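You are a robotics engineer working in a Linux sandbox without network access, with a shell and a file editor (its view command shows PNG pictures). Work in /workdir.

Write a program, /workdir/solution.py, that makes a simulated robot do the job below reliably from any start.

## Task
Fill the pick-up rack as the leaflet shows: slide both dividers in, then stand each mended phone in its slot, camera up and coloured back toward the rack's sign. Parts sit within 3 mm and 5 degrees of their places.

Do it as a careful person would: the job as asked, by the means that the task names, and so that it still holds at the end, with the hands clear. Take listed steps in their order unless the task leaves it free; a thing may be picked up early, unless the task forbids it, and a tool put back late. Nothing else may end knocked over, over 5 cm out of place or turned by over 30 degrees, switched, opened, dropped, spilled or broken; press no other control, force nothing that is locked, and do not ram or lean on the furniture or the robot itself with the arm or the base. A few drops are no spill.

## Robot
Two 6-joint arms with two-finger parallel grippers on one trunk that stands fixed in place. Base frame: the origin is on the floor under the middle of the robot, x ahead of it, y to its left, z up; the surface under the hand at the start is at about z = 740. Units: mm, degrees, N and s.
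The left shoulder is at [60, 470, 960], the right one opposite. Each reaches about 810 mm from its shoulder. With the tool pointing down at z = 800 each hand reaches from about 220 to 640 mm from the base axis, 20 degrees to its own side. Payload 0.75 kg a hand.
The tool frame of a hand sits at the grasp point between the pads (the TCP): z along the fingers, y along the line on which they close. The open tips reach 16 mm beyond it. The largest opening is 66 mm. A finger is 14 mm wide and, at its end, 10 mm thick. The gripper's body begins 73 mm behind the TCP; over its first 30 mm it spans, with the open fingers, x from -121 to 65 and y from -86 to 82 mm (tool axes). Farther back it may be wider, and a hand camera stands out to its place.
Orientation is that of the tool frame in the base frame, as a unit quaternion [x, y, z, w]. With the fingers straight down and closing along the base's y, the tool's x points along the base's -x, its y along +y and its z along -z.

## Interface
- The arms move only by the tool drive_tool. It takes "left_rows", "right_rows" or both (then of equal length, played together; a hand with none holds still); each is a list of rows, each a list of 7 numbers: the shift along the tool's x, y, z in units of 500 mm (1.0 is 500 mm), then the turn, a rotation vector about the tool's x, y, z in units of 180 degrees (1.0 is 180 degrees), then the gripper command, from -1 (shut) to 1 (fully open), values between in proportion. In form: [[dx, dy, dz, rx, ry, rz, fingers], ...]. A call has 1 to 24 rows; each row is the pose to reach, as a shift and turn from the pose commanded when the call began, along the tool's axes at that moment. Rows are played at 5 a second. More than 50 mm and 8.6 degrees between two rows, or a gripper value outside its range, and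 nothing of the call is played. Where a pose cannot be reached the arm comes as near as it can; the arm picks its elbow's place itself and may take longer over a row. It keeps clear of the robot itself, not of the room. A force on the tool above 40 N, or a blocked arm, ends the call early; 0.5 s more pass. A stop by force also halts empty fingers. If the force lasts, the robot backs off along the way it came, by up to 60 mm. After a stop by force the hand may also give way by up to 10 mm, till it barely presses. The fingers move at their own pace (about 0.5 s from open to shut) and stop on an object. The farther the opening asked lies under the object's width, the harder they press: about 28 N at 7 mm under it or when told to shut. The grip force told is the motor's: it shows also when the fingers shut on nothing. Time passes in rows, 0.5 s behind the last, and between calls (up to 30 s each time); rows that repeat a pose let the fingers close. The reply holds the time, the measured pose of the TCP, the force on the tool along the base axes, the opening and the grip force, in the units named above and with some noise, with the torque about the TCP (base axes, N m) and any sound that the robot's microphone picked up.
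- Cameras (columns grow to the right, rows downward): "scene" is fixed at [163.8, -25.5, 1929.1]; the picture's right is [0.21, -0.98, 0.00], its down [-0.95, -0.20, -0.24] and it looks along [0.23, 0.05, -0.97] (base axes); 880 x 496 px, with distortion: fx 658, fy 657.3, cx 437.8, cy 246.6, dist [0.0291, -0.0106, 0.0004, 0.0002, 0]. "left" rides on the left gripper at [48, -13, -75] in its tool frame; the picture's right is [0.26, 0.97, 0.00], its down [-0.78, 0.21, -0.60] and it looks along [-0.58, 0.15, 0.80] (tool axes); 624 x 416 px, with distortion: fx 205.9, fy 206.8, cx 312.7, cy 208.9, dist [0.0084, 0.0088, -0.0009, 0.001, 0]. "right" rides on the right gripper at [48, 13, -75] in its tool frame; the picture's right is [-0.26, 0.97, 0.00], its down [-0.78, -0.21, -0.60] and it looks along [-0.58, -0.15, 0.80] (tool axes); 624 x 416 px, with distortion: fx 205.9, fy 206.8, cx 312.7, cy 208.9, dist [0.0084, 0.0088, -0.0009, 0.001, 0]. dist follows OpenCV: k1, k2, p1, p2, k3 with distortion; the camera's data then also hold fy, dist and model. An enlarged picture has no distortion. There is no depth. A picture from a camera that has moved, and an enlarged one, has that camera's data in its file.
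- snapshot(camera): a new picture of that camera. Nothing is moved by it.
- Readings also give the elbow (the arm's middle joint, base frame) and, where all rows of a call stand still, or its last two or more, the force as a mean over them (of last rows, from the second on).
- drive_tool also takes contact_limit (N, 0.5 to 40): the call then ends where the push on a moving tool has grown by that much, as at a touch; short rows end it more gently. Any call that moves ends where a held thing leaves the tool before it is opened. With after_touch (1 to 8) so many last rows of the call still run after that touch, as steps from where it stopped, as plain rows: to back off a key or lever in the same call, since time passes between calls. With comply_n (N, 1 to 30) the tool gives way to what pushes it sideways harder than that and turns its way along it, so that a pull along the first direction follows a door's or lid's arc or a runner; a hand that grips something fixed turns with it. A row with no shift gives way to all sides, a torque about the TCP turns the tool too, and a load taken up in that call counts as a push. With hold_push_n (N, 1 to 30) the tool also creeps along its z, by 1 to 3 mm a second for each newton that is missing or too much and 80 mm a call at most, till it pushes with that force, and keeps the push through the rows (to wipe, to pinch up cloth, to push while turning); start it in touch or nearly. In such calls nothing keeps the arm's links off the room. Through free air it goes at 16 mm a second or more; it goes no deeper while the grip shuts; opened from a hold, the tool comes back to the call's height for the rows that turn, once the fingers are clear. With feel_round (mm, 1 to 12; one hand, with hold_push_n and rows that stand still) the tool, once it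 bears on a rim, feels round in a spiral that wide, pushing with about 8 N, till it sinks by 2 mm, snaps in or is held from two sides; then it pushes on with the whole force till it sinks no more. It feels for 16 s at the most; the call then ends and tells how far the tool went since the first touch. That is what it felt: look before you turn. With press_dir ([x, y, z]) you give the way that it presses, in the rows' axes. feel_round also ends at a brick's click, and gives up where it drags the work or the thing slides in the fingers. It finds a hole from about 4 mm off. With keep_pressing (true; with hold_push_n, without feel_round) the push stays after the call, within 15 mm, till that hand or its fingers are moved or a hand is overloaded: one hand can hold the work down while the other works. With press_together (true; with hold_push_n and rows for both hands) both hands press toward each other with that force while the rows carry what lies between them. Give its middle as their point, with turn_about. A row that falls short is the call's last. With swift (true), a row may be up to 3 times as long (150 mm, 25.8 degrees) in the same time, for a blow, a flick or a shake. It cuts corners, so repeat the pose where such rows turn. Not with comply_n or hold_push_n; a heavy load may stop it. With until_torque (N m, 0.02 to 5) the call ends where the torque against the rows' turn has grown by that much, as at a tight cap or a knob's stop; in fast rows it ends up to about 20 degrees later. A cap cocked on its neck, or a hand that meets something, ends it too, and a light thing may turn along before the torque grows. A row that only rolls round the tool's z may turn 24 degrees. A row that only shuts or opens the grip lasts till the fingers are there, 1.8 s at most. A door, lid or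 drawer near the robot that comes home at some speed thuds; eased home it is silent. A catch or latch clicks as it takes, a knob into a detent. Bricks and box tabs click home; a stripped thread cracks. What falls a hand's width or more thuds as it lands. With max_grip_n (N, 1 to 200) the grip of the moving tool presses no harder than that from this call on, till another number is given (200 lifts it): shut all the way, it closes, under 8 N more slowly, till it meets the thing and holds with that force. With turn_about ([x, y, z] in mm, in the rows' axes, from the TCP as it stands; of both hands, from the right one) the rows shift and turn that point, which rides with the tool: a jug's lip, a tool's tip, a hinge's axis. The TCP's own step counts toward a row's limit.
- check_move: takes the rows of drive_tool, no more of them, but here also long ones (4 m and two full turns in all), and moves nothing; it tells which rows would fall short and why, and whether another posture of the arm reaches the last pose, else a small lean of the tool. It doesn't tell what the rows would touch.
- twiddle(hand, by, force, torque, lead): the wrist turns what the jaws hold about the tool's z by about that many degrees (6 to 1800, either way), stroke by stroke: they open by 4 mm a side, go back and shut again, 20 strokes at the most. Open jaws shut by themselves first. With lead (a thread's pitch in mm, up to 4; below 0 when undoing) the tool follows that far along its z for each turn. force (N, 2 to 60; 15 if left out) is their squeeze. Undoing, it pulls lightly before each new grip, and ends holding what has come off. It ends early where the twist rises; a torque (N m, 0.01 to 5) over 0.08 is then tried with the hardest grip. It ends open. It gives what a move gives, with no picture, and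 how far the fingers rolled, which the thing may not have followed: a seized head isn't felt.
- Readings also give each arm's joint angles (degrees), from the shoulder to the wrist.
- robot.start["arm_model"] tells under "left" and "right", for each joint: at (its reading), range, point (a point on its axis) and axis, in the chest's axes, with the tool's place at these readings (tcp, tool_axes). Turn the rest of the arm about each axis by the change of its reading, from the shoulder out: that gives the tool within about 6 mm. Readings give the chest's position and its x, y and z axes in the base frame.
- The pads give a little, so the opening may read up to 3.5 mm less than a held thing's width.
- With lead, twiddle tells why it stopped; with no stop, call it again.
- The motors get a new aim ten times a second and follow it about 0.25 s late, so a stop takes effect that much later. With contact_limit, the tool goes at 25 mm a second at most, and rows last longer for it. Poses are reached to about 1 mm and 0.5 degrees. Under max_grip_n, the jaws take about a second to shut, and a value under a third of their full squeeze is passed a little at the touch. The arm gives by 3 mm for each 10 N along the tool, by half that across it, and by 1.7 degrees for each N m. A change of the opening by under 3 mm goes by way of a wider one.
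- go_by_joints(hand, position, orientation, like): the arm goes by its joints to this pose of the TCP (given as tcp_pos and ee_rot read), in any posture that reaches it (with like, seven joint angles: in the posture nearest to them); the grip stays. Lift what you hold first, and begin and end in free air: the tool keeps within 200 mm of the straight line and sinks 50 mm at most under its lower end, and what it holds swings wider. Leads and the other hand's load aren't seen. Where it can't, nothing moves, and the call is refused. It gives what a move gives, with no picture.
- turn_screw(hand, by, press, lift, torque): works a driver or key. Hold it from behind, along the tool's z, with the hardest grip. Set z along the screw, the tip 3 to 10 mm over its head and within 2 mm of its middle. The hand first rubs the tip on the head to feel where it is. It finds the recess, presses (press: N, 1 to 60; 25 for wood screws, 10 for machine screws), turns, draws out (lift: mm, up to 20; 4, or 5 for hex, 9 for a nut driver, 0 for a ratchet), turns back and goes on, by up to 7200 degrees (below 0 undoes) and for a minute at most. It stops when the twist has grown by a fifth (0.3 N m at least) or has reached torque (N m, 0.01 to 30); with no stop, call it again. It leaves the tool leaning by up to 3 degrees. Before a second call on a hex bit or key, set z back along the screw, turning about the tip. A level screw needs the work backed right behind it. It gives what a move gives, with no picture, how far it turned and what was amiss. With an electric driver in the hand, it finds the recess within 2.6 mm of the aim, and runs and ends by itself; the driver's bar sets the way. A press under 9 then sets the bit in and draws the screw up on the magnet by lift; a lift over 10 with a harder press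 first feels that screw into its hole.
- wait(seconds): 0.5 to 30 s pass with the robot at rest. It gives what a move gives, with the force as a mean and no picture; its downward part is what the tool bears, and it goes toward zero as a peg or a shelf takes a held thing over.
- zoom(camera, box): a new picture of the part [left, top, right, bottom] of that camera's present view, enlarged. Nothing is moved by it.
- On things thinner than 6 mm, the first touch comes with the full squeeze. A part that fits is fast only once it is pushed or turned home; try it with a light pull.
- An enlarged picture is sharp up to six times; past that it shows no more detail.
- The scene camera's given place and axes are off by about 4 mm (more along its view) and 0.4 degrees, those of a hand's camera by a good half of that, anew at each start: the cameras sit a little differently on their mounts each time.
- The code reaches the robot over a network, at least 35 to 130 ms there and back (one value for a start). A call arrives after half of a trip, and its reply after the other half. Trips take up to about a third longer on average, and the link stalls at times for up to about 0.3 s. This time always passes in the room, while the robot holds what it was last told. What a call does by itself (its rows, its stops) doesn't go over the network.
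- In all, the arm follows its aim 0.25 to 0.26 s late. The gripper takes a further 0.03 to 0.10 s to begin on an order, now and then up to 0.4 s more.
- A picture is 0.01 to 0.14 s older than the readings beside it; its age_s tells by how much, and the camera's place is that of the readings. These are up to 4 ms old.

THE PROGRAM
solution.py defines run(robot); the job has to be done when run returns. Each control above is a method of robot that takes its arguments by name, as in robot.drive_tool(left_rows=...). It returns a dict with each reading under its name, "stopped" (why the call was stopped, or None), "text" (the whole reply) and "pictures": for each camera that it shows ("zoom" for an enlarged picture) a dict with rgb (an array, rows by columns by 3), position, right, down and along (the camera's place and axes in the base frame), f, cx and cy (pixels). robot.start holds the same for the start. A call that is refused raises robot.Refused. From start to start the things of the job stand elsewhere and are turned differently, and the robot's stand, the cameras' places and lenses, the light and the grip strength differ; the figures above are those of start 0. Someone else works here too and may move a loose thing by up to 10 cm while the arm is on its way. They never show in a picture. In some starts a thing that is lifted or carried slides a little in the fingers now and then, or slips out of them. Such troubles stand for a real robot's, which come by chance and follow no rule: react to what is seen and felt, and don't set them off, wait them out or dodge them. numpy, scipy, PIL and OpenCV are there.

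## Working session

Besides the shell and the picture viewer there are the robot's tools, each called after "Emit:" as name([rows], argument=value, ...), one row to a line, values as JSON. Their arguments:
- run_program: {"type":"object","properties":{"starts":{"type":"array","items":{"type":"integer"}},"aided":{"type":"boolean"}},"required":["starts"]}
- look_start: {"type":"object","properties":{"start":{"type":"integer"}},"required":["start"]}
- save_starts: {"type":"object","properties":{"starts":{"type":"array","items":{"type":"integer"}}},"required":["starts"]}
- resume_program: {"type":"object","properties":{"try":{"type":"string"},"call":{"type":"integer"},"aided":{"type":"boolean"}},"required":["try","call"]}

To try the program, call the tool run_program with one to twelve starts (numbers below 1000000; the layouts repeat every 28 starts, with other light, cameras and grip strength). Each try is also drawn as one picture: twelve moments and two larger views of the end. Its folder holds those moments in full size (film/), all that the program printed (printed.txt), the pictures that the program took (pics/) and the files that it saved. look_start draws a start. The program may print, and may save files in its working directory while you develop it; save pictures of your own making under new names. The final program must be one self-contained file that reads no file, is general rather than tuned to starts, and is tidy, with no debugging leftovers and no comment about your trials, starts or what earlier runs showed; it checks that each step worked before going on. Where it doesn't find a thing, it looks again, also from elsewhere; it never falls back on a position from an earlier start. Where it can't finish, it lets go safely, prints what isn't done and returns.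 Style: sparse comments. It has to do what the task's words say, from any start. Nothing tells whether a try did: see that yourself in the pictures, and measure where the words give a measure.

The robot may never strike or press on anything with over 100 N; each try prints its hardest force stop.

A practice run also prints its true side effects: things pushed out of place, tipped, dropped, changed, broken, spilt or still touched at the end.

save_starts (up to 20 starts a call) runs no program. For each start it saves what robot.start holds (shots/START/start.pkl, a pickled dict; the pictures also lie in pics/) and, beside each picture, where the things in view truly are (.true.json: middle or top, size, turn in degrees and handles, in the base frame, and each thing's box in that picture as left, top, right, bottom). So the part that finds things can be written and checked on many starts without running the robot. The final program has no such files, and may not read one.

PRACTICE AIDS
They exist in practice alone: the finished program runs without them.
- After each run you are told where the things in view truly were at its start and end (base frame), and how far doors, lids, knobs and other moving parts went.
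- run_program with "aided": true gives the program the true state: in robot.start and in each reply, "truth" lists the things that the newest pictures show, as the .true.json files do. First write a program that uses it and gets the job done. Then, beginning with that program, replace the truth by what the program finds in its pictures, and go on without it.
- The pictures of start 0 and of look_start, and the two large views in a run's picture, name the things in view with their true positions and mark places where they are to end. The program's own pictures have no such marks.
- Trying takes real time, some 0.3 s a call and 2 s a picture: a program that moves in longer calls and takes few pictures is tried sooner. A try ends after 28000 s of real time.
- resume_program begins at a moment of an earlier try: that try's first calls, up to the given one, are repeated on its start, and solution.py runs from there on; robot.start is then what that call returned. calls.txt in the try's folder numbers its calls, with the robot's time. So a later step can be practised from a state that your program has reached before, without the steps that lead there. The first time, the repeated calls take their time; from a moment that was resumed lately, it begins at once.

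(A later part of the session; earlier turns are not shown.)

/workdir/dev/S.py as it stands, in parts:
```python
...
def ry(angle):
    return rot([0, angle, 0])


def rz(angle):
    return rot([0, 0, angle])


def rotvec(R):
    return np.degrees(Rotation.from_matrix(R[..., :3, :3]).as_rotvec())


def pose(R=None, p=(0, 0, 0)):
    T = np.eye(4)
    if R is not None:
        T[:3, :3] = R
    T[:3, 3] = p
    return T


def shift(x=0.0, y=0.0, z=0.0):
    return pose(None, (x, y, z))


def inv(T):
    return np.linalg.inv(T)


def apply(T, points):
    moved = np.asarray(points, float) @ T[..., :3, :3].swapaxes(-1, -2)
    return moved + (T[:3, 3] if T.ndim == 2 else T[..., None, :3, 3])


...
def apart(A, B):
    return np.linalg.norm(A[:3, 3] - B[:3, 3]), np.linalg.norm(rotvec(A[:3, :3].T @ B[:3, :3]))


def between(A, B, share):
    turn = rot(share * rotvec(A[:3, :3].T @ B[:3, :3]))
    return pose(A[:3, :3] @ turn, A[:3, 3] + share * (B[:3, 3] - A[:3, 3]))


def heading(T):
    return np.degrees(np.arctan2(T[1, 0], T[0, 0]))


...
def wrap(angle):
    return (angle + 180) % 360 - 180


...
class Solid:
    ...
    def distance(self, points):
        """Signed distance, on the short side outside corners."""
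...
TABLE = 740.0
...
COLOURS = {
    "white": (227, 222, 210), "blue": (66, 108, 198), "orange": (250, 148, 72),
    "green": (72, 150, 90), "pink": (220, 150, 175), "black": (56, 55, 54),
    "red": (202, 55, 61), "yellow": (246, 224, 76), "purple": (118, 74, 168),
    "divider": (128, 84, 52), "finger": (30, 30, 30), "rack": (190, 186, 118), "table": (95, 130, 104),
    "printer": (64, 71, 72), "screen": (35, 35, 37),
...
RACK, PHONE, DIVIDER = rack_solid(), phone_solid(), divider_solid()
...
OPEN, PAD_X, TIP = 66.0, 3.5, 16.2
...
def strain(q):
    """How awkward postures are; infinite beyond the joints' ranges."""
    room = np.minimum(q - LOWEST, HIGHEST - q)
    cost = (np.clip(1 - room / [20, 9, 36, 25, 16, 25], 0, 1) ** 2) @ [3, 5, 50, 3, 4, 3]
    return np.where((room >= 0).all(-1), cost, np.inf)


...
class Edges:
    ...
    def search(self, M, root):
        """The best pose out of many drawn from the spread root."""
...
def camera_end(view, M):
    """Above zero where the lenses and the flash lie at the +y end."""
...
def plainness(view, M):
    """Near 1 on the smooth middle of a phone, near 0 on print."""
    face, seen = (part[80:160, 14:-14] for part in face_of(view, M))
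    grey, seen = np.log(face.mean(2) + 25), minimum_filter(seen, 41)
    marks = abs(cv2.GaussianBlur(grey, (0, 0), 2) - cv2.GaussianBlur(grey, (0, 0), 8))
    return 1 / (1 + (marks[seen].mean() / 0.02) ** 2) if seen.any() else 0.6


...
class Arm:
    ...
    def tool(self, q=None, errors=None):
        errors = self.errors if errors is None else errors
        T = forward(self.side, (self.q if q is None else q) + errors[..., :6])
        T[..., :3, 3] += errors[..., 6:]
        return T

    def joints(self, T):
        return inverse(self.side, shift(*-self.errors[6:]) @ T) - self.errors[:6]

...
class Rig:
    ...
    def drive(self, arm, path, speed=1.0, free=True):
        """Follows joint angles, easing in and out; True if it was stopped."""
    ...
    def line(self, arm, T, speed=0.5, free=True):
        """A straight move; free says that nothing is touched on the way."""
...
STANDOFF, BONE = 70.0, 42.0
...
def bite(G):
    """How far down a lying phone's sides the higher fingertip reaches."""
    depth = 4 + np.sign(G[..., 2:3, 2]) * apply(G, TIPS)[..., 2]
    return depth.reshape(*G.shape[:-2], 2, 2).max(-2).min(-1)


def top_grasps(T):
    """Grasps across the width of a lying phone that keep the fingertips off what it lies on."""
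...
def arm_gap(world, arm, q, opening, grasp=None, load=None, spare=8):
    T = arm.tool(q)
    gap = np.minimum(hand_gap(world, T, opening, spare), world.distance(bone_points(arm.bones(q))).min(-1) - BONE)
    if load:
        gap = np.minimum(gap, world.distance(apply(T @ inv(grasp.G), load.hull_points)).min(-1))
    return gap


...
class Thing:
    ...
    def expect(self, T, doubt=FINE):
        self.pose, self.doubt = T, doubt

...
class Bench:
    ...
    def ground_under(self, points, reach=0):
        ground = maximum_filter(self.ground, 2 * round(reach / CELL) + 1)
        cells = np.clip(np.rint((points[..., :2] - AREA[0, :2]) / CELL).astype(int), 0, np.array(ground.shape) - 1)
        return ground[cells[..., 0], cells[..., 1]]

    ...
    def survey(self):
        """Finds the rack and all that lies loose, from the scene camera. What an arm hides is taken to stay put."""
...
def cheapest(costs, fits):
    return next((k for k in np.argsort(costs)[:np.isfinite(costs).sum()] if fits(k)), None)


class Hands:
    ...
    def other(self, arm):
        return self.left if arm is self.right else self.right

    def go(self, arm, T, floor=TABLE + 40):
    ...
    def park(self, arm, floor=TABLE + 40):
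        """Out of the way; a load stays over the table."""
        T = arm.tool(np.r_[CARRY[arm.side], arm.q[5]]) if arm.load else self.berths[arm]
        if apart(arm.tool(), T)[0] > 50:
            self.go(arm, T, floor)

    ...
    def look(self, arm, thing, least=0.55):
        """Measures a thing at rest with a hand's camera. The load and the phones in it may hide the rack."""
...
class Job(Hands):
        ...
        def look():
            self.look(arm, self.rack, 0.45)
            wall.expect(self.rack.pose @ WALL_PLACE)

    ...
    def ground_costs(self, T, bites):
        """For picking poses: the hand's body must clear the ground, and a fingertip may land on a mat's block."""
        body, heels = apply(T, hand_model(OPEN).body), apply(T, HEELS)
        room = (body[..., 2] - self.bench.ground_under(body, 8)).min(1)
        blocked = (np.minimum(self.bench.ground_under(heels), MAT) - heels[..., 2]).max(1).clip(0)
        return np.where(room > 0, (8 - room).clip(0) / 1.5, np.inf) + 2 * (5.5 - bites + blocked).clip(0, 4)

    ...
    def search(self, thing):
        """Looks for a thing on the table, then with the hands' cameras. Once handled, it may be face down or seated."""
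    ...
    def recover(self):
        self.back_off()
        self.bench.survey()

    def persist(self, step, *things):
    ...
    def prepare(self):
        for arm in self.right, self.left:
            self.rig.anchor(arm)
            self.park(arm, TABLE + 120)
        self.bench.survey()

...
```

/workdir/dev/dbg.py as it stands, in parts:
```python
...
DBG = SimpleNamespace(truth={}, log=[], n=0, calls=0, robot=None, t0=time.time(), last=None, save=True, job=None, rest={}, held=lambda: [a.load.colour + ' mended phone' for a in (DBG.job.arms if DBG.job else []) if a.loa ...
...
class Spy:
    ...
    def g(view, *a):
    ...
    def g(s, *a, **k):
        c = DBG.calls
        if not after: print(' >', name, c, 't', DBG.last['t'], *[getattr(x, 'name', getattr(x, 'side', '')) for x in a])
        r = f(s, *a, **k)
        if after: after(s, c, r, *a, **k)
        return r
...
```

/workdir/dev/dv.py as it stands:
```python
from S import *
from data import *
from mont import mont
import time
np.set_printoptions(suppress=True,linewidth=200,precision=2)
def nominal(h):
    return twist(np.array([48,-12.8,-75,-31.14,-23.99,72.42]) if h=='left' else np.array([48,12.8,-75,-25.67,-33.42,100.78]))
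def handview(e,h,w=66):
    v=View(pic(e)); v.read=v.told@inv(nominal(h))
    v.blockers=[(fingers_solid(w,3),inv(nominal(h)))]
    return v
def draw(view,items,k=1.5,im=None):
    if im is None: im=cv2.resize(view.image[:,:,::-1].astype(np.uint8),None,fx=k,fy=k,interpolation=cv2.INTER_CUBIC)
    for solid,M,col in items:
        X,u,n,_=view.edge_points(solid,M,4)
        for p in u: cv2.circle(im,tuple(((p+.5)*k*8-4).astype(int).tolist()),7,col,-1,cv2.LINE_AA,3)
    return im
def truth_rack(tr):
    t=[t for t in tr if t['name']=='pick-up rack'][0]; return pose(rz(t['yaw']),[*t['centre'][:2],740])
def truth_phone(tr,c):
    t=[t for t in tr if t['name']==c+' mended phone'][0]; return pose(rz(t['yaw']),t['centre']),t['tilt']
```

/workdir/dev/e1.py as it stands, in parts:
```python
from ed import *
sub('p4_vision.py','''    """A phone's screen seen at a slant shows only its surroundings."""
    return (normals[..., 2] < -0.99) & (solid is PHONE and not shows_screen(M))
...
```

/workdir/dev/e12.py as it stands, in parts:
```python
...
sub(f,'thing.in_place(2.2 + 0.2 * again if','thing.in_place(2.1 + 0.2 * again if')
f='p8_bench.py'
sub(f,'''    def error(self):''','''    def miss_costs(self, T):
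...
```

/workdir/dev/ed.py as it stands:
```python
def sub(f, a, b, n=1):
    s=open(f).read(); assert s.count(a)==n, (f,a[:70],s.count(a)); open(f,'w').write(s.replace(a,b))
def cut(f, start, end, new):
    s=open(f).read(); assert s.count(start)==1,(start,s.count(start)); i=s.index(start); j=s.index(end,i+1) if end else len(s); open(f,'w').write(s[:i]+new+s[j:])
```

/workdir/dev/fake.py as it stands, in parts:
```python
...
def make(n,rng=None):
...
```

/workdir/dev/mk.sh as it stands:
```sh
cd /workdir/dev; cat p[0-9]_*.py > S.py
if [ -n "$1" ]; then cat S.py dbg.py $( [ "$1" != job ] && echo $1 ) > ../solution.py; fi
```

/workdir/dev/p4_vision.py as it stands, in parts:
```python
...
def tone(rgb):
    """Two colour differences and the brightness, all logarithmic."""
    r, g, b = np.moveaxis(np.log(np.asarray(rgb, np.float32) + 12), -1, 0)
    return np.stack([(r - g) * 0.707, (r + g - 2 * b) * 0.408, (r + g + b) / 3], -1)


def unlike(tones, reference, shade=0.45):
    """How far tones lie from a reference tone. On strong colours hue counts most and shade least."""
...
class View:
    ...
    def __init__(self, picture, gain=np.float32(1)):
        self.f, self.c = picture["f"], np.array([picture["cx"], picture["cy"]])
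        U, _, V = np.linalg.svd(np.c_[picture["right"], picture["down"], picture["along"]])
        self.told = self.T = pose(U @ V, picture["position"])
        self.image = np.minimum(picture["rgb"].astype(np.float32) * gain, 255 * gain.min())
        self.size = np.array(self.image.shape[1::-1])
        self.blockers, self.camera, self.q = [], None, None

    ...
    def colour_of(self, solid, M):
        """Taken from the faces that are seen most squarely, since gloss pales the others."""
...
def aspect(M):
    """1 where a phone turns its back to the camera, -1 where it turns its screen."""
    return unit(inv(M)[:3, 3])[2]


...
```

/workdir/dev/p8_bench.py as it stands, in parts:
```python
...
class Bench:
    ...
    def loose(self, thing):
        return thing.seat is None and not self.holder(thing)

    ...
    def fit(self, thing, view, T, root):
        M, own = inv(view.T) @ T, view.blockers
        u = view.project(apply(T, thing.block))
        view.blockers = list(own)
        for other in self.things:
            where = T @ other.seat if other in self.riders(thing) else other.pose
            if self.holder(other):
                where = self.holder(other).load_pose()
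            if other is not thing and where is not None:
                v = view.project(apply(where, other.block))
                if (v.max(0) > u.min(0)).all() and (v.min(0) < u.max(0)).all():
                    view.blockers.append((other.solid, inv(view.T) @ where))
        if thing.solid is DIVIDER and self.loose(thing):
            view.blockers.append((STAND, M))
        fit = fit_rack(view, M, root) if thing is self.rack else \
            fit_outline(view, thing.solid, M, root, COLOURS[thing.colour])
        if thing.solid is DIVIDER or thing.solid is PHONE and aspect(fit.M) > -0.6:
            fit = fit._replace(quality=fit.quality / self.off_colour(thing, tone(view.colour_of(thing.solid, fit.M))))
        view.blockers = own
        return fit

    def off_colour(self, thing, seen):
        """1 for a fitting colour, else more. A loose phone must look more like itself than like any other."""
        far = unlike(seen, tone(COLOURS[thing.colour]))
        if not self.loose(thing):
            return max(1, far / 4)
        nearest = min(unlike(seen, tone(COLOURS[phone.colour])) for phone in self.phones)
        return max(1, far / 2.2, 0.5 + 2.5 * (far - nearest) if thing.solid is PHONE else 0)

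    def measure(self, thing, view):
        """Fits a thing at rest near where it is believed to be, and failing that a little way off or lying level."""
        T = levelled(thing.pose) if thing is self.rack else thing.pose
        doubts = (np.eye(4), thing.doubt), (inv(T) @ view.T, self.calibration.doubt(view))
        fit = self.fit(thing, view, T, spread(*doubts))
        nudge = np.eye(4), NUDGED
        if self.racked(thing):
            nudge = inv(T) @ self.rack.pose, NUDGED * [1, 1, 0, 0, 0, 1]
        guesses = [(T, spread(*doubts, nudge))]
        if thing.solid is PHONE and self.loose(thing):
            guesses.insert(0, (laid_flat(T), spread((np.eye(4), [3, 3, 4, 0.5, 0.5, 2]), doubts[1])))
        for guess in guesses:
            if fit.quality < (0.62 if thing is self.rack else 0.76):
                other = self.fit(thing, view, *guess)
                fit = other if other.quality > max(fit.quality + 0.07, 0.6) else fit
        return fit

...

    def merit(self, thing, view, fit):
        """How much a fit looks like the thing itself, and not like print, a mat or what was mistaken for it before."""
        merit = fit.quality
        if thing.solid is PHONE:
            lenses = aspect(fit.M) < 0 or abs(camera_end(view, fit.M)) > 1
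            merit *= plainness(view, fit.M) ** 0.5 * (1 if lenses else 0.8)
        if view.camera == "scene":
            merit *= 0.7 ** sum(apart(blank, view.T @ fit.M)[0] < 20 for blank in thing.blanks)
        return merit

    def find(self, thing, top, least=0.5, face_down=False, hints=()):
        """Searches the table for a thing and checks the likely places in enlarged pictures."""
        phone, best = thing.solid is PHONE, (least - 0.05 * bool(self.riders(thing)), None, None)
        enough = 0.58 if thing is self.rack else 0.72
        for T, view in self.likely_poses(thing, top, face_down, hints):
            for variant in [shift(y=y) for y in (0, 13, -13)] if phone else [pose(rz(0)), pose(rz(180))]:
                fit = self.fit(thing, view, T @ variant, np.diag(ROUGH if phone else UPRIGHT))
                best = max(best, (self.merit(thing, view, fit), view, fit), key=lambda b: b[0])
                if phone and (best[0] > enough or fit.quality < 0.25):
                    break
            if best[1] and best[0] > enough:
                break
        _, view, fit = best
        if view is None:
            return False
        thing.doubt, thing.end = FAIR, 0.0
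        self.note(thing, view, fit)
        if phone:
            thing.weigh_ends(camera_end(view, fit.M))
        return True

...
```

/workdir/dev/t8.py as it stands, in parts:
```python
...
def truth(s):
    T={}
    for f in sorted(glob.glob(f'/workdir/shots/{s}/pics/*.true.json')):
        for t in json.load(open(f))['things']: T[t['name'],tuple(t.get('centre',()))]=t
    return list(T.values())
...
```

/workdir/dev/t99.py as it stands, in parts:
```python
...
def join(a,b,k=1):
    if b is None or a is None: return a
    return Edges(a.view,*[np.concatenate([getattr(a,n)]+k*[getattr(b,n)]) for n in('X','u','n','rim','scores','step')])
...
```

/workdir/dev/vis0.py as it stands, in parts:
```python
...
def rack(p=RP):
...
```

View /workdir/runs/030_start20/film.png

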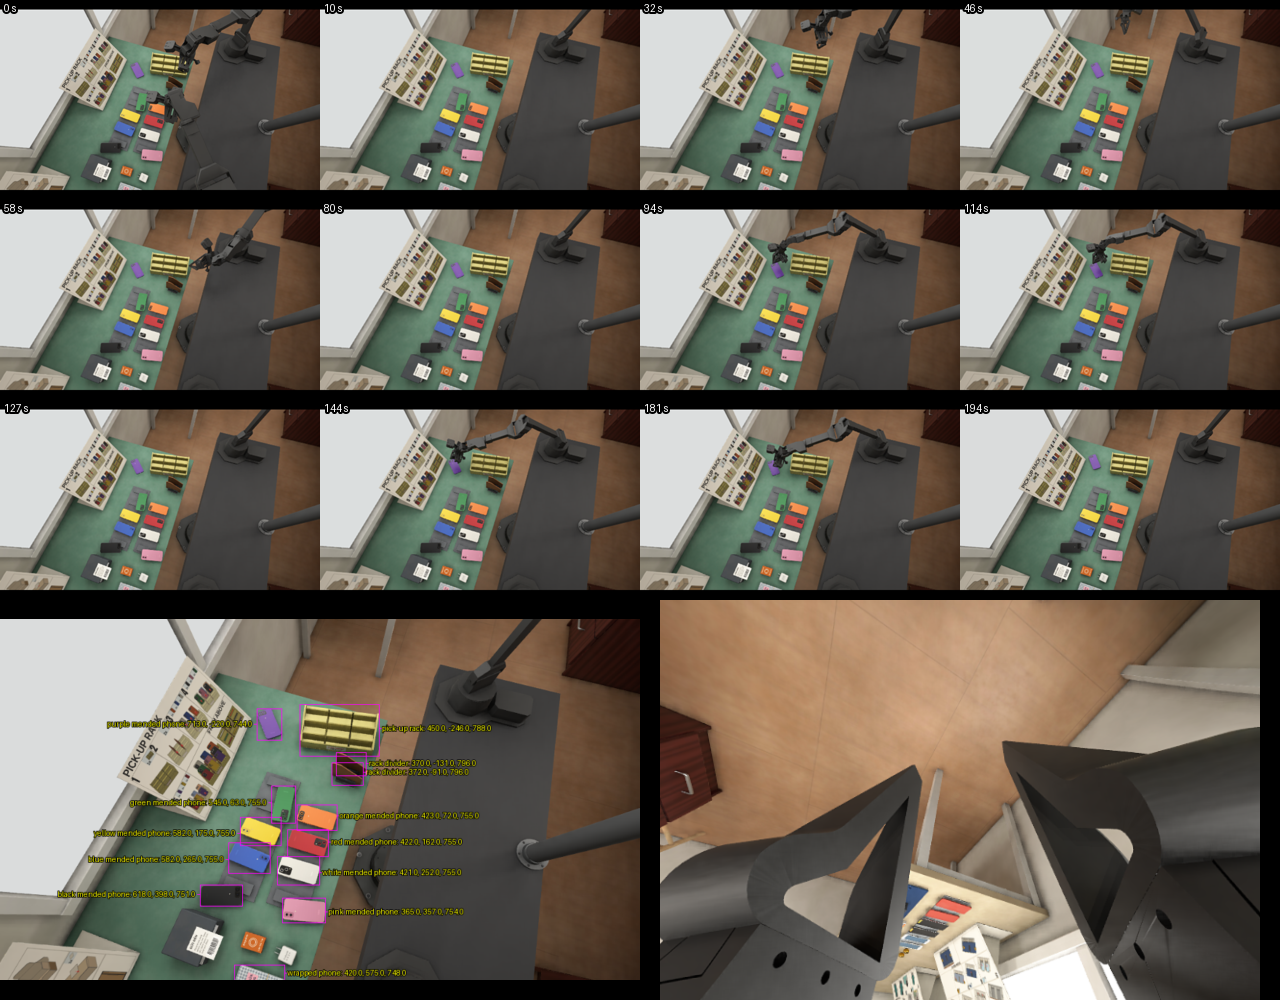

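```bash
cd /workdir/dev; cat > x8.py <<'E'


def press_drag(self, thing, d, turn, opening, depth, lean, at):
    arm, start = self.right, thing.pose
    world = self.bench.world(but=[thing], floor=TABLE - 30)
    move = shift(*d) @ shift(*start[:3, 3]) @ pose(rz(turn)) @ shift(*-start[:3, 3])
    o = self.rng.uniform([-16, -48, -180, -50], [16, 48, 180, 50], (12000, 4))
    T = np.array([pose(rz(a) @ ry(180 - t), (x, y, 4)) @ shift(-PAD_X - 4 * np.sign(t), 0, -TIP) for x, y, a, t in o])
    tips = apply(T, [[PAD_X, s * (opening / 2 + 2), TIP] for s in (-1, 1)])
    T, o = (v[(abs(tips[..., :2]) < [24, 55]).all((1, 2))] for v in (T, o))
    T = start @ T
    q = arm.joints(np.array([T, shift(z=40) @ T, move @ T, shift(z=40) @ move @ T]))
    cost = strain(q).max(0) + abs(abs(o[:, 3]) - lean) / 2 + abs(abs(o[:, 1]) - at) / 3 + abs(o[:, 0]) / 5
    best = cheapest(cost, lambda k: arm_gap(world, arm, q[:, k], opening).min() > 0)
    if best is None:
        print('no contact for', d, turn, opening)
        return
    self.park(self.other(arm))
    arm.opening = opening
    self.go(arm, shift(z=40) @ T[best])
    self.look(arm, thing)
    before = DBG.truth[thing.colour + ' mended phone'][0]
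    T = shift(*(thing.pose - start)[:3, 3]) @ T[best]
    move = shift(*d) @ shift(*thing.pose[:3, 3]) @ pose(rz(turn)) @ shift(*-thing.pose[:3, 3])
    thing.expect(None)
    try:
        self.rig.line(arm, shift(z=20) @ T, 0.3)
        self.rig.line(arm, shift(z=6) @ T, 0.3)
        press = np.array([0, depth, 0, 0, 0, 0])
        self.rig.drive(arm, arm.joints(T)[None] + press, 0.15, free=False)
        A = arm.tool(); F0 = np.array(DBG.last['right_wrist_force']); mid = DBG.truth[thing.colour + ' mended phone'][0]
        self.rig.drive(arm, arm.joints(np.array([between(T, move @ T, s) for s in np.linspace(0, 1, 12)])) + press, 0.15, free=False)
        B = arm.tool(); F1 = np.array(DBG.last['right_wrist_force'])
    finally:
        self.rig.line(arm, shift(z=45) @ arm.tool(), 0.3, free=False)
    self.search(thing)
    after = DBG.truth[thing.colour + ' mended phone'][0]
    print('DRAG', d, turn, 'open', opening, 'depth', depth, 'opt', o[best].round(), 'q', q[0, best, 1:3].round(), 'hand', (B - A)[:3, 3], rotvec(B[:3, :3] @ A[:3, :3].T)[2].round(), 'F', F0, F1,
          'phone', before['centre'], before['yaw'], 'press', np.subtract(mid['centre'], before['centre']), 'went', np.subtract(after['centre'], before['centre']), wrap(after['yaw'] - before['yaw']))


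def experiment(robot):
    j = Job(robot)
    j.prepare()
    j.persist(j.calibrate_on_best, j.right)
    j.bench.survey()
    t = j.bench.phones[-1]
    for a in [((0, 0), 30, 62, 1.5, 0, 0), ((0, 0), -30, 62, 1.5, 30, 0), ((0, 60), 30, 62, 1.5, 30, 0), ((0, -60), 30, 62, 1.0, 30, 0), ((0, 60), 30, 36, 1.5, 30, 45), ((0, -60), 0, 0, 0.7, 30, 47),
              ((0, 60), 0, 0, 0.7, 30, 47), ((0, 0), 30, 36, 1.5, 20, 45), ((30, -30), 0, 0, 1.5, 30, 0), ((-30, -30), 0, 0, 1.5, 30, 0)]:
        try:
            press_drag(j, t, *a)
        except Trouble as e:
            print('trouble', e); j.recover()
E
sh mk.sh x8.py
```

```text
(no output)
```

Emit:
run_program(starts=[9], aided=true)

```text
start 9: the program ran to its end; ended at 305 s after 170 calls; force stops 0; side effects: none; picture: runs/031_start9/film.png
truly, at the start (base frame, mm): pick-up rack middle [391.0, -397.0, 788.0], turned -41.0 degrees; rack divider middle [352.0, -160.0, 796.0], turned -78.0 degrees; rack divider middle [361.0, -199.0, 796.0], turned -78.0 degrees; white mended phone middle [370.0, 102.0, 755.0], turned -93.0 degrees; blue mended phone middle [562.0, 56.0, 755.0], turned 91.0 degrees; orange mended phone middle [365.0, -81.0, 755.0], turned -96.0 degrees; green mended phone middle [593.0, -136.0, 753.0], turned 144.0 degrees; pink mended phone middle [378.0, 192.0, 755.0], turned -93.0 degrees; black mended phone middle [607.0, 197.0, 750.0], turned 81.0 degrees; red mended phone middle [362.0, 12.0, 755.0], turned 86.0 degrees; yellow mended phone middle [538.0, -21.0, 755.0], turned -94.0 degrees; purple mended phone middle [618.0, -423.0, 744.0], turned 171.0 degrees; mailer right outer wall middle [405.0, 544.0, 741.0], turned to -0.0 degrees (shut 90.0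, open 0.0); mailer middle [405.0, 675.0, 741.0], turned -90.0 degrees; mailer right front ear middle [317.0, 555.0, 741.0], turned to -0.0 degrees (shut 90.0, open 0.0); mailer right wall top middle [405.0, 508.0, 741.0], turned to 0.0 degrees (shut 90.0, open 0.0)
truly, at the end (base frame, mm): pick-up rack middle [391.0, -397.0, 788.0], turned -41.0 degrees; rack divider middle [352.0, -160.0, 796.0], turned -78.0 degrees; rack divider middle [361.0, -199.0, 796.0], turned -78.0 degrees; white mended phone middle [370.0, 102.0, 755.0], turned -93.0 degrees; blue mended phone middle [562.0, 56.0, 755.0], turned 91.0 degrees; orange mended phone middle [365.0, -81.0, 755.0], turned -96.0 degrees; green mended phone middle [593.0, -136.0, 753.0], turned 144.0 degrees; pink mended phone middle [378.0, 192.0, 755.0], turned -93.0 degrees; black mended phone middle [607.0, 197.0, 750.0], turned 81.0 degrees; red mended phone middle [362.0, 12.0, 755.0], turned 86.0 degrees; yellow mended phone middle [538.0, -21.0, 755.0], turned -94.0 degrees; purple mended phone middle [663.0, -396.0, 744.0], turned -150.0 degrees; mailer front wall middle [316.0, 675.0, 741.0], turned to 0.0 degrees (shut 90.0, open 0.0); mailer left front ear middle [317.0, 795.0, 741.0], turned to -0.0 degrees (shut 90.0, open 0.0); mailer middle [405.0, 675.0, 741.0], turned -90.0 degrees; mailer right front ear middle [317.0, 555.0, 741.0], turned to -0.0 degrees (shut 90.0, open 0.0)
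truly, parts that move: mailer right outer wall turns from 90 (shut) to 0 (open) degrees: -0 at the start, -0 to -0 on the way, -0 at the end; mailer right front ear turns from 90 (shut) to 0 (open) degrees: -0 at the start, -0 to -0 on the way, -0 at the end; mailer right wall top turns from 90 (shut) to 0 (open) degrees: 0 at the start, 0 to 0 on the way, 0 at the end; mailer front wall turns from 90 (shut) to 0 (open) degrees: 0 at the start, 0 to 0 on the way, 0 at the end; mailer left front ear turns from 90 (shut) to 0 (open) degrees: -0 at the start, -0 to -0 on the way, -0 at the end
DRAG (0, 0) 30 open 62 depth 1.5 opt [  6.  -2. 164.   2.] q [54. 58.] hand [-0.9 -0.9  0. ] 29.0 F [-24.1  -4.3  14.9] [7.1 1.3 0.8] phone [618.0, -423.0, 744.0] 171.0 press [2. 0. 0.] went [12. -3.  0.] 6.0
DRAG (0, 0) -30 open 62 depth 1.5 opt [  1.  -2. -30. -28.] q [45. 81.] hand [ 5.7 -3.4  0.2] -29.0 F [-19.   -1.9  19.7] [-17.1  -8.7  15.5] phone [630.0, -426.0, 744.0] 177.0 press [1. 0. 0.] went [0. 4. 0.] -3.0
DRAG (0, 60) 30 open 62 depth 1.5 opt [   1.   -4. -139.   32.] q [44. 85.] hand [ 1.  52.1  0.5] 29.0 F [-0.2 -1.2 14.8] [-19.4  -3.9  13. ] phone [630.0, -422.0, 744.0] 174.0 press [2. 0. 0.] went [ 9. 67.  0.] 9.0
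DRAG (0, -60) 30 open 62 depth 1.0 opt [  -4.   -2. -179.   28.] q [46. 80.] hand [ -1.3 -54.    0.2] 30.0 F [ 0.9 -0.4 10.9] [-18.1   3.2  10.3] phone [639.0, -355.0, 744.0] -177.0 press [1. 1. 0.] went [ 11. -34.   0.] 4.0
DRAG (0, 60) 30 open 36 depth 1.5 opt [  4.  45. -70. -32.] q [58. 56.] hand [21.2 60.1 -0.1] 30.0 F [-19.6  -4.5  18.4] [17.1  2.9  2.2] phone [650.0, -389.0, 744.0] -173.0 press [ 2. -1.  0.] went [ 8. 57.  0.] 20.0
DRAG (0, -60) 0 open 0 depth 0.7 opt [ -1.  47. 174.  32.] q [51. 70.] hand [  0.5 -57.2   0.1] -0.0 F [-18.8  -2.   12.1] [18.   1.2 -5.4] phone [658.0, -332.0, 744.0] -153.0 press [ 1. -1.  0.] went [  3. -57.   0.] -2.0
DRAG (0, 60) 0 open 0 depth 0.7 opt [   5.  -47. -170.   29.] q [46. 79.] hand [ 2.6 56.4  1. ] -1.0 F [-2.9  0.  10.9] [-18.2  -6.    9.7] phone [661.0, -389.0, 744.0] -155.0 press [1. 0. 0.] went [ 2. 56.  0.] -2.0
DRAG (0, 0) 30 open 36 depth 1.5 opt [  1. -45. -51. -21.] q [57. 55.] hand [-19.4 -11.3   0.2] 31.0 F [-16.   -5.3  15.7] [22.2 10.9  0.4] phone [663.0, -333.0, 744.0] -157.0 press [1. 0. 0.] went [ -7. -12.   0.] 6.0
DRAG (30, -30) 0 open 0 depth 1.5 opt [  0.  -1. 173.  31.] q [48. 76.] hand [ 29.4 -24.2   0.3] 0.0 F [-2.9 -0.8 15.3] [-23.3   1.   13. ] phone [656.0, -345.0, 744.0] -151.0 press [1. 0. 0.] went [ 31. -26.   0.] 0.0
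DRAG (-30, -30) 0 open 0 depth 1.5 opt [ -1.  -0. -57. -30.] q [57. 58.] hand [-29.8 -24.9  -0.7] 1.0 F [-24.7  -4.3  16.7] [23.   6.9 -0.4] phone [687.0, -371.0, 744.0] -151.0 press [4. 1. 0.] went [-24. -25.   0.] 1.0
calls 170 real 316 sim 304.4
```

```bash
cd /workdir/dev; cat > t117.py <<'E'
from fake import *
import sys
rng=np.random.default_rng(0)
o = rng.uniform([-18, -50, -180, -50], [18, 50, 180, 50], (1500, 4))
PRESS = np.array([pose(rz(a) @ ry(180 - t), (x, y, 4)) @ shift(-PAD_X - 4 * np.sign(t), 0, -TIP) for x, y, a, t in o])
def grid(n,c,P0,slide=None,turn=0):
    j,r=make(n); t=[p for p in j.bench.phones if p.colour==c][0]; P0=t.pose if P0 is None else P0; arm=j.right
    if slide is not None: j.rack.expect(shift(*slide[:2])@j.rack.pose@pose(rz(slide[2])))
    world=j.bench.world(but=[t],floor=TABLE-30)
    print(n,c,'slide',slide,'turn',turn,'(digit: grasp cost/8, d: drag only, .: neither, #: blocked, lower-case m: on mat)')
    ys=np.arange(-20,-420,-20)
    for x in range(700,520,-15):
        row=''
        for y in ys:
            P=pose(rz(heading(P0)+turn),(x,y,744))
            if world.distance(apply(P,t.hull_points)).min()<2 or (apply(P,t.hull_points)[:,:2]<j.bench.edge-20).any(): row+='  #'; continue
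            G=top_grasps(P); T=P@np.array([g.G for g in G]); q=arm.joints(np.array([T,T@shift(z=-STANDOFF)]))
            cost=strain(q).max(0)+[g.cost for g in G]+j.ground_costs(T,bite(np.array([g.G for g in G])))
            k=cheapest(cost,lambda k: arm_gap(world,arm,q[:,k],66).min()>0)
            T=P@PRESS; q2=arm.joints(np.array([T,shift(z=30)@T])); s=strain(q2).max(0)
            d=cheapest(s,lambda k: arm_gap(world,arm,q2[:,k],0).min()>0)
            mat=(j.bench.ground_under(apply(P,t.hull_points))>TABLE).mean()>0.1
            row+=' '+('m' if mat else ' ')+(str(min(9,int(cost[k]/8))) if k is not None else 'd' if d is not None else '.')
        print(x,row)
    print('   ',''.join('%3d'%(-y/10) for y in ys))
if sys.argv[1]=='20':
    grid(20,'purple',None); grid(20,'purple',None,(-25,-35,-20)); grid(20,'purple',None,None,30)
else:
    grid(24,'green',None); grid(24,'green',None,(-35,-25,0)); grid(24,'green',None,None,-30)
E
OMP_NUM_THREADS=1 python3 t117.py 20 > /tmp/a.txt & OMP_NUM_THREADS=1 python3 t117.py 24 > /tmp/b.txt; wait; cat /tmp/a.txt /tmp/b.txt
```

```text
20 purple slide None turn 0 (digit: grasp cost/8, d: drag only, .: neither, #: blocked, lower-case m: on mat)
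700   .  .  .  .  d md md md md md md md  d  d  d  d  #  #  #  #
685   .  .  .  d m. md md md md md md md  d  d  d  d  #  #  #  #
670  m. md md md md md md md m. md md md  d  d  d  d  #  #  #  #
655  md md md md md md md md md md m.  d  d  d  d m3  #  #  #  #
640  md md md md md md md md md m. m.  #  #  #  #  #  #  #  #  #
625  md md md md md md md md md  #  #  #  #  #  #  #  #  #  #  #
610  md md md md md md md md  #  #  #  #  #  #  #  #  #  #  #  #
595  md md md md md md md  #  #  #  #  #  #  #  #  #  #  #  #  #
580  md md md md md md  #  #  #  #  #  #  #  #  #  #  #  #  #  #
565  md md md md  d  d  #  #  #  #  #  #  #  #  #  #  #  #  #  #
550  md md md md  d  #  #  #  #  #  #  #  #  #  #  #  #  #  #  #
535  md md md md  d  #  #  #  #  #  #  #  #  #  #  #  #  #  #  #
      2  4  6  8 10 12 14 16 18 20 22 24 26 28 30 32 34 36 38 40
20 purple slide (-25, -35, -20) turn 0 (digit: grasp cost/8, d: drag only, .: neither, #: blocked, lower-case m: on mat)
700   .  .  .  d  d md md md md md md md  d  d  d  d  #  #  #  #
685   .  .  d  d md md md md md md md md  d  d  d  2  #  #  #  #
670  m. md md md md md md md md md md md  d  d  3  1  #  #  #  #
655  md md md md md md md md md md md  d  5  d  1 m1  #  #  #  #
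640  md md md md md md md md md md md  3 m3 m2 m2 m1  #  #  #  #
625  md md md md md md md md md md  3 m2 m3  # m2 m1  #  #  #  #
610  md md md md md md md md md m3 m2 m2  #  #  #  #  #  #  #  #
595  md md md md md md md md  3 m2 m1 m3  #  #  #  #  #  #  #  #
580  md md md md md md  d m3 m2 m1 m1  #  #  #  #  #  #  #  #  #
565  md md md md  d  d m3 m1 m1 m1  #  #  #  #  #  #  #  #  #  #
550  md md md md  d  d  1 m0 m1  #  #  #  #  #  #  #  #  #  #  #
535  md md md md  d  1 m0 m0  #  #  #  #  #  #  #  #  #  #  #  #
      2  4  6  8 10 12 14 16 18 20 22 24 26 28 30 32 34 36 38 40
20 purple slide None turn 30 (digit: grasp cost/8, d: drag only, .: neither, #: blocked, lower-case m: on mat)
700   .  .  .  d  d m. md md md md md md  d  d  1  0  0  #  #  #
685  m.  .  d  d  d md md md md md md  d  d  d  2  0  0  #  #  #
670  m. md  d  d md md md md md md md  d  d  4  2  0  0  #  #  #
655  md md md  d md m3 md md md md md md  # m3 m2 m1 m0  #  #  #
640  md md md  d m3 m3 md md  #  #  #  #  #  #  #  # m0  #  #  #
625  md md md  d m2 m2 md  #  #  #  #  #  #  #  #  # m0  #  #  #
610  md md md m4 m1 m1 md  #  #  #  #  #  #  #  #  # m0  #  #  #
595  md md md m3 m1 m0 md  #  #  #  #  #  #  #  #  # m0  #  #  #
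580  md md m3  2 m0 m0  #  #  #  #  #  #  #  #  #  # m1  #  #  #
565  md md m3  1  1  0  #  #  #  #  #  #  #  #  #  #  #  #  #  #
550  md md m2  1  0  0  #  #  #  #  #  #  #  #  #  #  #  #  #  #
535  m5 md m2  0  0  0  #  #  #  #  #  #  #  #  #  #  #  #  #  #
      2  4  6  8 10 12 14 16 18 20 22 24 26 28 30 32 34 36 38 40
24 green slide None turn 0 (digit: grasp cost/8, d: drag only, .: neither, #: blocked, lower-case m: on mat)
700   #  #  #  #  #  #  #  #  #  #  #  #  #  #  #  #  #  d  d  d
685   #  #  #  #  #  #  #  #  #  #  #  #  #  #  #  #  d  d  d  d
670   #  #  #  #  #  #  #  #  #  #  #  #  #  #  d  d  d  d  d  3
655   .  d  d  d  d  #  #  #  #  #  #  #  # md  d  d  d  3  1  1
640   d  d  d md  d  d  d  d  d md md md md md md  3  1  1  0  0
625  md md md md md md md md md md md md md md m3  2  1  1  0  0
610  md md md md md md md md m. md md md md m3 m3 m2  2  1  1  0
595  md md md md md md md m. md md  #  #  #  #  # m6 m6 m6 m1 m1
580  md md md md md md md md md  #  #  #  #  #  #  #  #  #  #  #
565  md md md md md md md  #  #  #  #  #  #  #  #  #  #  #  #  #
550  md md md md md md  #  #  #  #  #  #  #  #  #  #  #  #  #  #
535  md md md md md  #  #  #  #  #  #  #  #  #  #  #  #  #  #  #
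      2  4  6  8 10 12 14 16 18 20 22 24 26 28 30 32 34 36 38 40
24 green slide (-35, -25, 0) turn 0 (digit: grasp cost/8, d: drag only, .: neither, #: blocked, lower-case m: on mat)
700   #  #  #  #  #  #  #  #  #  #  #  #  #  #  #  #  #  d  d  d
685   #  #  #  #  #  #  #  #  #  #  #  #  #  #  #  #  d  d  d  d
670   #  #  #  #  #  #  #  #  #  #  #  #  #  #  d  d  d  d  d  3
655   d  d  d  d  d  #  #  #  #  #  #  #  # md  d  d  d  2  1  1
640   d  d  d md  d  d  d  d  d md md md md md md  3  1  1  0  0
625  md md md md md md md md md md md md md m3 m1  1  0  0  0  0
610  md md md md md md md md md md md md m2 m1 m0 m0  0  0  0  0
595  md md md md md md md md md md m4 m2 m2 m1 m1 m1 m1 m1 m1 m1
580  md md md md md md md md m6 m4 m3 m2 m2 m1 m1 m1 m1 m1 m1 m1
565  md md md md md md md m5 m5 m4 m3 m3 m2 m2 m2 m2 m2 m2 m2 m1
550  md md md md md md m4 m3 m3 m4 m5  #  #  #  #  #  #  #  #  #
535  md md md md m4 m2 m2 m2 m2  #  #  #  #  #  #  #  #  #  #  #
      2  4  6  8 10 12 14 16 18 20 22 24 26 28 30 32 34 36 38 40
24 green slide None turn -30 (digit: grasp cost/8, d: drag only, .: neither, #: blocked, lower-case m: on mat)
700   #  #  #  #  #  #  #  #  #  #  #  #  #  #  #  #  #  #  d  d
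685   #  #  #  #  #  #  #  #  #  #  #  #  #  #  #  #  #  #  d  d
670   d  d  .  d  d  d  d  d  d  d  d  d  d  d  d  #  #  #  d  d
655   d  d  d  d  d  d  d  d  d md m6 m4 m3  3  2  2  2  2  2  2
640   d  d  d  d  d  d  d m5 m3 m3 m3 m2 m1 m1  1  1  0  0  0  0
625  md md md md  d  d md md md md md md md md md  d  d  2  1  0
610  md md md md md md md md md md md md md md md  d  d  2  2  1
595  md md md md md md md md md md md md md md md md md md m2 m2
580  md md md md md md md md m. md m. md md md md md md md md m2
565  m4 m3 md md m5  #  #  #  #  #  #  #  #  #  #  #  #  #  #  #
550  m2 m2 m2 m2 m4  #  #  #  #  #  #  #  #  #  #  #  #  #  #  #
535  m1 m1 m1 m2 m3  #  #  #  #  #  #  #  #  #  #  #  #  #  #  #
      2  4  6  8 10 12 14 16 18 20 22 24 26 28 30 32 34 36 38 40
```

```bash
cd /workdir/dev; mkdir -p old/v11; cp p[0-9]_*.py dbg.py old/v11/; cat replay.py; cat t112.py; grep -n "pink" ../runs/028_start24/dbg.txt | head -30 | cut -c1-200
```

```text
from dv import *
import json,glob,pickle
_pics={}
def entries(d): return [e for e in pickle.load(open(f'/workdir/runs/{d}/log.pkl','rb')) if 'fit' in e]
def view_of(d,e):
    if d not in _pics:
        calls=[int(l.split()[0]) for l in open(f'/workdir/runs/{d}/calls.txt') if l.split()[-1]=='zoom']
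        files=sorted(glob.glob(f"/workdir/runs/{d}/pics/*_zoom.json"),key=lambda f:int(f.split('/')[-1].split('_')[0]))
        _pics[d]=[(c,f[:-5],json.load(open(f))) for c,f in zip(calls[-len(files):],files)]
    _,f,j=[p for p in _pics[d] if p[0]<=e['call'] and abs(p[2]['f']-e['f'])+abs(p[2]['cx']-e['c'][0])<.3][-1]; j=dict(j)
    j['rgb']=cv2.imread(f+'.png')[:,:,::-1]
    v=View(j,e['gain']); v.T=e['T']; v.q=e['q']; v.camera=e['camera']
    v.blockers=[(RACK if isinstance(s,str) else Solid(s),M) for s,M in e['blockers']]
    return v
def solid_of(e): return {'R':RACK,'P':PHONE,'D':DIVIDER}[e['kind']] if isinstance(e['kind'],str) else Solid(e['kind'])
def refit(v,e): return fit_rack(v,*e['args']) if solid_of(e) is RACK else fit_outline(v,solid_of(e),*e['args'])
if __name__=='__main__':
    import sys
    d=sys.argv[1]; ims=[]
    for e in entries(d):
        if str(e['n']) in sys.argv[2:]:
            v=view_of(d,e); f=refit(v,e); s=solid_of(e)
            print(e['n'],'old %.2f new %.2f'%(e['fit'][1],f.quality),'col %.1f'%unlike(tone(v.colour_of(s,f.M)),tone(e['args'][-1])) if s is not RACK else '',untwist(inv(e['args'][0])@f.M),'sd',np.sqrt(np.diag(inv(f.information+1e-4*np.eye(6)))))
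            im=draw(v,[(s,e['args'][0],(255,0,0)),(s,f.M,(0,0,255))],1); cv2.putText(im,str(e['n']),(5,20),0,.7,(0,0,255),2); ims.append(im)
    mont(ims,'/workdir/pics/m.png',3,600)
from fake import *
import os
rows=[]
for n in sorted(map(int,os.listdir('/workdir/shots'))):
    r=pickle.load(open(f'/workdir/shots/{n}/start.pkl','rb')); tr=truth(n)
    v=View(r['pictures']['scene']); g=TopView(v).white_balance(); v=View(r['pictures']['scene'],g)
    arms=[Arm(s,r) for s in SIDES]; v.blockers=[(Solid(arm_pieces(a)),inv(v.T)) for a in arms]
    for c in sum(LEAFLET,()):
        try: P,tilt=truth_phone(tr,c)
        except IndexError: continue
        M=inv(v.T)@P
        if v.hidden(apply(M,lattice(box(-40,40,-70,70,0,0),20))).mean()>0.3: continue
        col=v.colour_of(PHONE,M); far={k:float(unlike(tone(col),tone(COLOURS[k]))) for k in sum(LEAFLET,())}
        o=min((k for k in far if k!=c),key=far.get)
        rows.append((far[o]-far[c],n,c,col.round(),round(255*float(g.min())),round(far[c],1),o,round(far[o],1)))
rows.sort(key=lambda r:r[0])
print(len(rows))
for r in rows[:25]: print(r[1:])
17:  f015 c17 scene pink phone q 0.90 n 197 col 1.2 plain 1.00 end -3.56 d [ 2.  -1.8 -2.2  0.6 -0.3 -0.1] 
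50: > calibrate 44 t 64.3 left pink phone 
51:  f045 c45 scene pink phone q 0.90 n 198 col 1.2 plain 1.00 end 3.60 d [ 0.6 -4.  -5.7  0.   0.  -0.1] 
53:  f047 c48 left pink phone q 0.94 n 122 col 0.6 plain 0.99 end 3.27 d [12.9 -5.2  0.4 -0.3 -2.6  4.3] 
55:  f049 c51 left pink phone q 0.91 n 193 col 1.2 plain 1.00 end 2.69 d [-0.8  1.7  1.5  0.3  0.5  0. ] 
57:  f051 c54 left pink phone q 0.92 n 191 col 1.4 plain 1.00 end 2.67 d [ 0.3  1.3  0.2  0.1  0.1 -0.1] 
59:  f052 c56 left pink phone q 0.30 n 197 col 2.1 plain 1.00 end 3.61 d [ 1.4  0.8  0.4  0.5 -1.6  0. ] 
60:  f053 c56 left pink phone q 0.30 n 197 col 2.1 plain 1.00 end 3.61 d [ 1.4  0.8  0.2  0.2 -0.9 -0. ] 
61:  f054 c56 left pink phone q 0.31 n 195 col 2.0 plain 1.00 end 3.60 d [2.2 0.6 2.1 0.2 2.2 0.1] 
63:  f055 c58 left pink phone q 0.90 n 197 col 1.2 plain 0.99 end 3.59 d [ 0.7  1.4  1.   0.3 -0.8  0.4] 
65:  f056 c60 left pink phone q 0.92 n 153 col 1.3 plain 1.00 end 3.52 d [-0.9 -0.5  0.2  0.5  0.3 -0.2] 
67:  f057 c62 scene pink phone q 0.90 n 198 col 1.2 plain 1.00 end 3.59 d [-0.6  0.2 -3.2 -0.8  0.5 -0.2] 
84:  f074 c73 scene pink phone q 0.90 n 198 col 1.2 plain 1.00 end 3.59 d [-0.8  0.2 -3.7 -0.8  0.6 -0.2] 
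407:  f195 c298 scene pink phone q 0.09 n 199 col 3.3 plain 1.00 end 3.68 d [-2.   0.5 -3.   1.2 -5.7 -0.5] 
408:  f196 c299 scene pink phone q 0.09 n 198 col 3.3 plain 1.00 end -3.68 d [ 3.6 -2.  -2.9 -0.3  5.2 -0.5] 
409:  f197 c300 scene pink phone q 0.03 n 199 col 3.8 plain 0.08 end 1.04 d [14.2 -1.6  6.8 -2.7 -4.1  2.4] 
410:  f198 c301 scene pink phone q 0.03 n 214 col 3.6 plain 0.11 end 0.05 d [ 4.4  0.3  2.1  1.6 -4.7  2.9] 
414:  f202 c305 scene pink phone q 0.09 n 199 col 3.3 plain 1.00 end 3.68 d [-2.   0.6 -3.   1.2 -5.7 -0.5] 
415:  f203 c306 scene pink phone q 0.09 n 198 col 3.3 plain 1.00 end -3.68 d [ 3.6 -2.  -2.9 -0.3  5.2 -0.5] 
416:  f204 c307 scene pink phone q 0.03 n 196 col 3.8 plain 0.08 end 0.20 d [14.3  0.   6.5 -3.2 -4.1  2.3] 
417:  f205 c308 scene pink phone q 0.03 n 213 col 3.6 plain 0.11 end 0.04 d [ 4.3  0.5  2.4  1.2 -4.4  2.7] 
587:  f278 c399 scene pink phone q 0.09 n 198 col 3.3 plain 1.00 end -3.68 d [ 3.6 -2.  -2.9 -0.3  5.3 -0.5] 
588:  f279 c400 scene pink phone q 0.03 n 198 col 3.8 plain 0.09 end 1.93 d [ 1.2 -3.6  2.2 -3.  -4.3  1.8] 
589:  f280 c401 scene pink phone q 0.04 n 214 col 3.6 plain 0.12 end 0.03 d [  4.5  -0.3   1.4   2.3 -12.    2.9] 
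594:  f285 c406 scene pink phone q 0.09 n 198 col 3.3 plain 1.00 end -3.68 d [ 3.6 -2.  -2.9 -0.3  5.3 -0.5] 
595:  f286 c407 scene pink phone q 0.03 n 199 col 3.8 plain 0.09 end 1.42 d [ 1.3 -2.9  2.1 -2.7 -4.2  1.8] 
596:  f287 c408 scene pink phone q 0.03 n 213 col 3.6 plain 0.12 end 0.04 d [ 4.3  0.7  2.4  0.1 -4.7  2.5] 
603:  f291 c413 scene pink phone q 0.09 n 198 col 3.3 plain 1.00 end -3.68 d [ 3.6 -2.  -2.9 -0.3  5.3 -0.5] 
604:  f292 c414 scene pink phone q 0.03 n 199 col 3.8 plain 0.09 end 0.92 d [ 3.3 -2.2  2.9 -1.3 -4.3 -0.6] 
605:  f293 c415 scene pink phone q 0.04 n 170 col 3.6 plain 0.12 end 0.05 d [ 4.5  0.5  2.1  0.6 -4.2  2.7] 
```

```bash
cd /workdir/dev; cat > e14.py <<'E'
from ed import *
sub('p4_vision.py','''        self.image = np.minimum(picture["rgb"].astype(np.float32) * gain, 255 * gain.min())
''','''        self.white = 255 * gain.min()
        self.image = np.minimum(picture["rgb"].astype(np.float32) * gain, self.white)
''')
sub('p8_bench.py','''            fit = fit._replace(quality=fit.quality / self.off_colour(thing, tone(view.colour_of(thing.solid, fit.M))))
''','''            fit = fit._replace(quality=fit.quality / self.off_colour(thing, view, fit.M))
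''')
cut('p8_bench.py','    def off_colour(','    def measure(','''    def off_colour(self, thing, view, M):
        """1 for a fitting colour, else more. Each enlarged picture has its own exposure and may wash a phone out."""
        seen, exposures = tone(view.colour_of(thing.solid, M)), (1, 1.2, 1.45, 1.75) if thing.solid is PHONE else [1]
        looks = tone(np.minimum(np.outer(exposures, COLOURS[thing.colour]), view.white))
        return max(1, min(unlike(seen, look) for look in looks) / (2.2 if self.loose(thing) else 4))

''')
cut('p8_bench.py','    def merit(','    def find(','''    def merit(self, thing, top, view, fit):
        """How much a fit looks like the thing itself, and not like print, a mat or what was mistaken for it before."""
        merit, T = fit.quality, view.T @ fit.M
        if thing.solid is PHONE:
            merit *= plainness(view, fit.M) ** 0.5
        if thing.solid is PHONE and aspect(fit.M) > 0:
            # Only in the overview are the colours steady enough to tell one phone from another.
            seen = tone(top.view.colour_of(PHONE, inv(top.view.T) @ T))
            far = {phone: unlike(seen, tone(COLOURS[phone.colour])) for phone in self.phones}
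            merit /= max(1, far[thing] / 2.2, 0.5 + 2.5 * (far[thing] - min(far.values())))
            merit *= 1 if abs(camera_end(view, fit.M)) > 1 else 0.8
        if view.camera == "scene":
            merit *= 0.7 ** sum(apart(blank, T)[0] < 20 for blank in thing.blanks)
        return merit

''')
sub('p8_bench.py','self.merit(thing, view, fit)','self.merit(thing, top, view, fit)')
E
python3 e14.py; sh mk.sh; grep -n "merit\|\.survey()" t*.py | head; cat dv.py | head -30; ls ../runs | tail -40 | tr '\n' ' '
```

```text
from S import *
from data import *
from mont import mont
import time
np.set_printoptions(suppress=True,linewidth=200,precision=2)
def nominal(h):
    return twist(np.array([48,-12.8,-75,-31.14,-23.99,72.42]) if h=='left' else np.array([48,12.8,-75,-25.67,-33.42,100.78]))
def handview(e,h,w=66):
    v=View(pic(e)); v.read=v.told@inv(nominal(h))
    v.blockers=[(fingers_solid(w,3),inv(nominal(h)))]
    return v
def draw(view,items,k=1.5,im=None):
    if im is None: im=cv2.resize(view.image[:,:,::-1].astype(np.uint8),None,fx=k,fy=k,interpolation=cv2.INTER_CUBIC)
    for solid,M,col in items:
        X,u,n,_=view.edge_points(solid,M,4)
        for p in u: cv2.circle(im,tuple(((p+.5)*k*8-4).astype(int).tolist()),7,col,-1,cv2.LINE_AA,3)
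    return im
def truth_rack(tr):
    t=[t for t in tr if t['name']=='pick-up rack'][0]; return pose(rz(t['yaw']),[*t['centre'][:2],740])
def truth_phone(tr,c):
    t=[t for t in tr if t['name']==c+' mended phone'][0]; return pose(rz(t['yaw']),t['centre']),t['tilt']
021_start40 021_start41 026_start124 026_start140 026_start171 026_start28 026_start30 026_start32 026_start33 026_start34 026_start37 026_start38 026_start39 026_start58 027_start56 027_start57 027_start59 027_start60 027_start62 027_start63 027_start64 027_start65 027_start67 027_start68 027_start69 027_start86 028_start14 028_start15 028_start16 028_start17 028_start18 028_start19 028_start20 028_start21 028_start22 028_start23 028_start24 028_start25 030_start20 031_start9 
```

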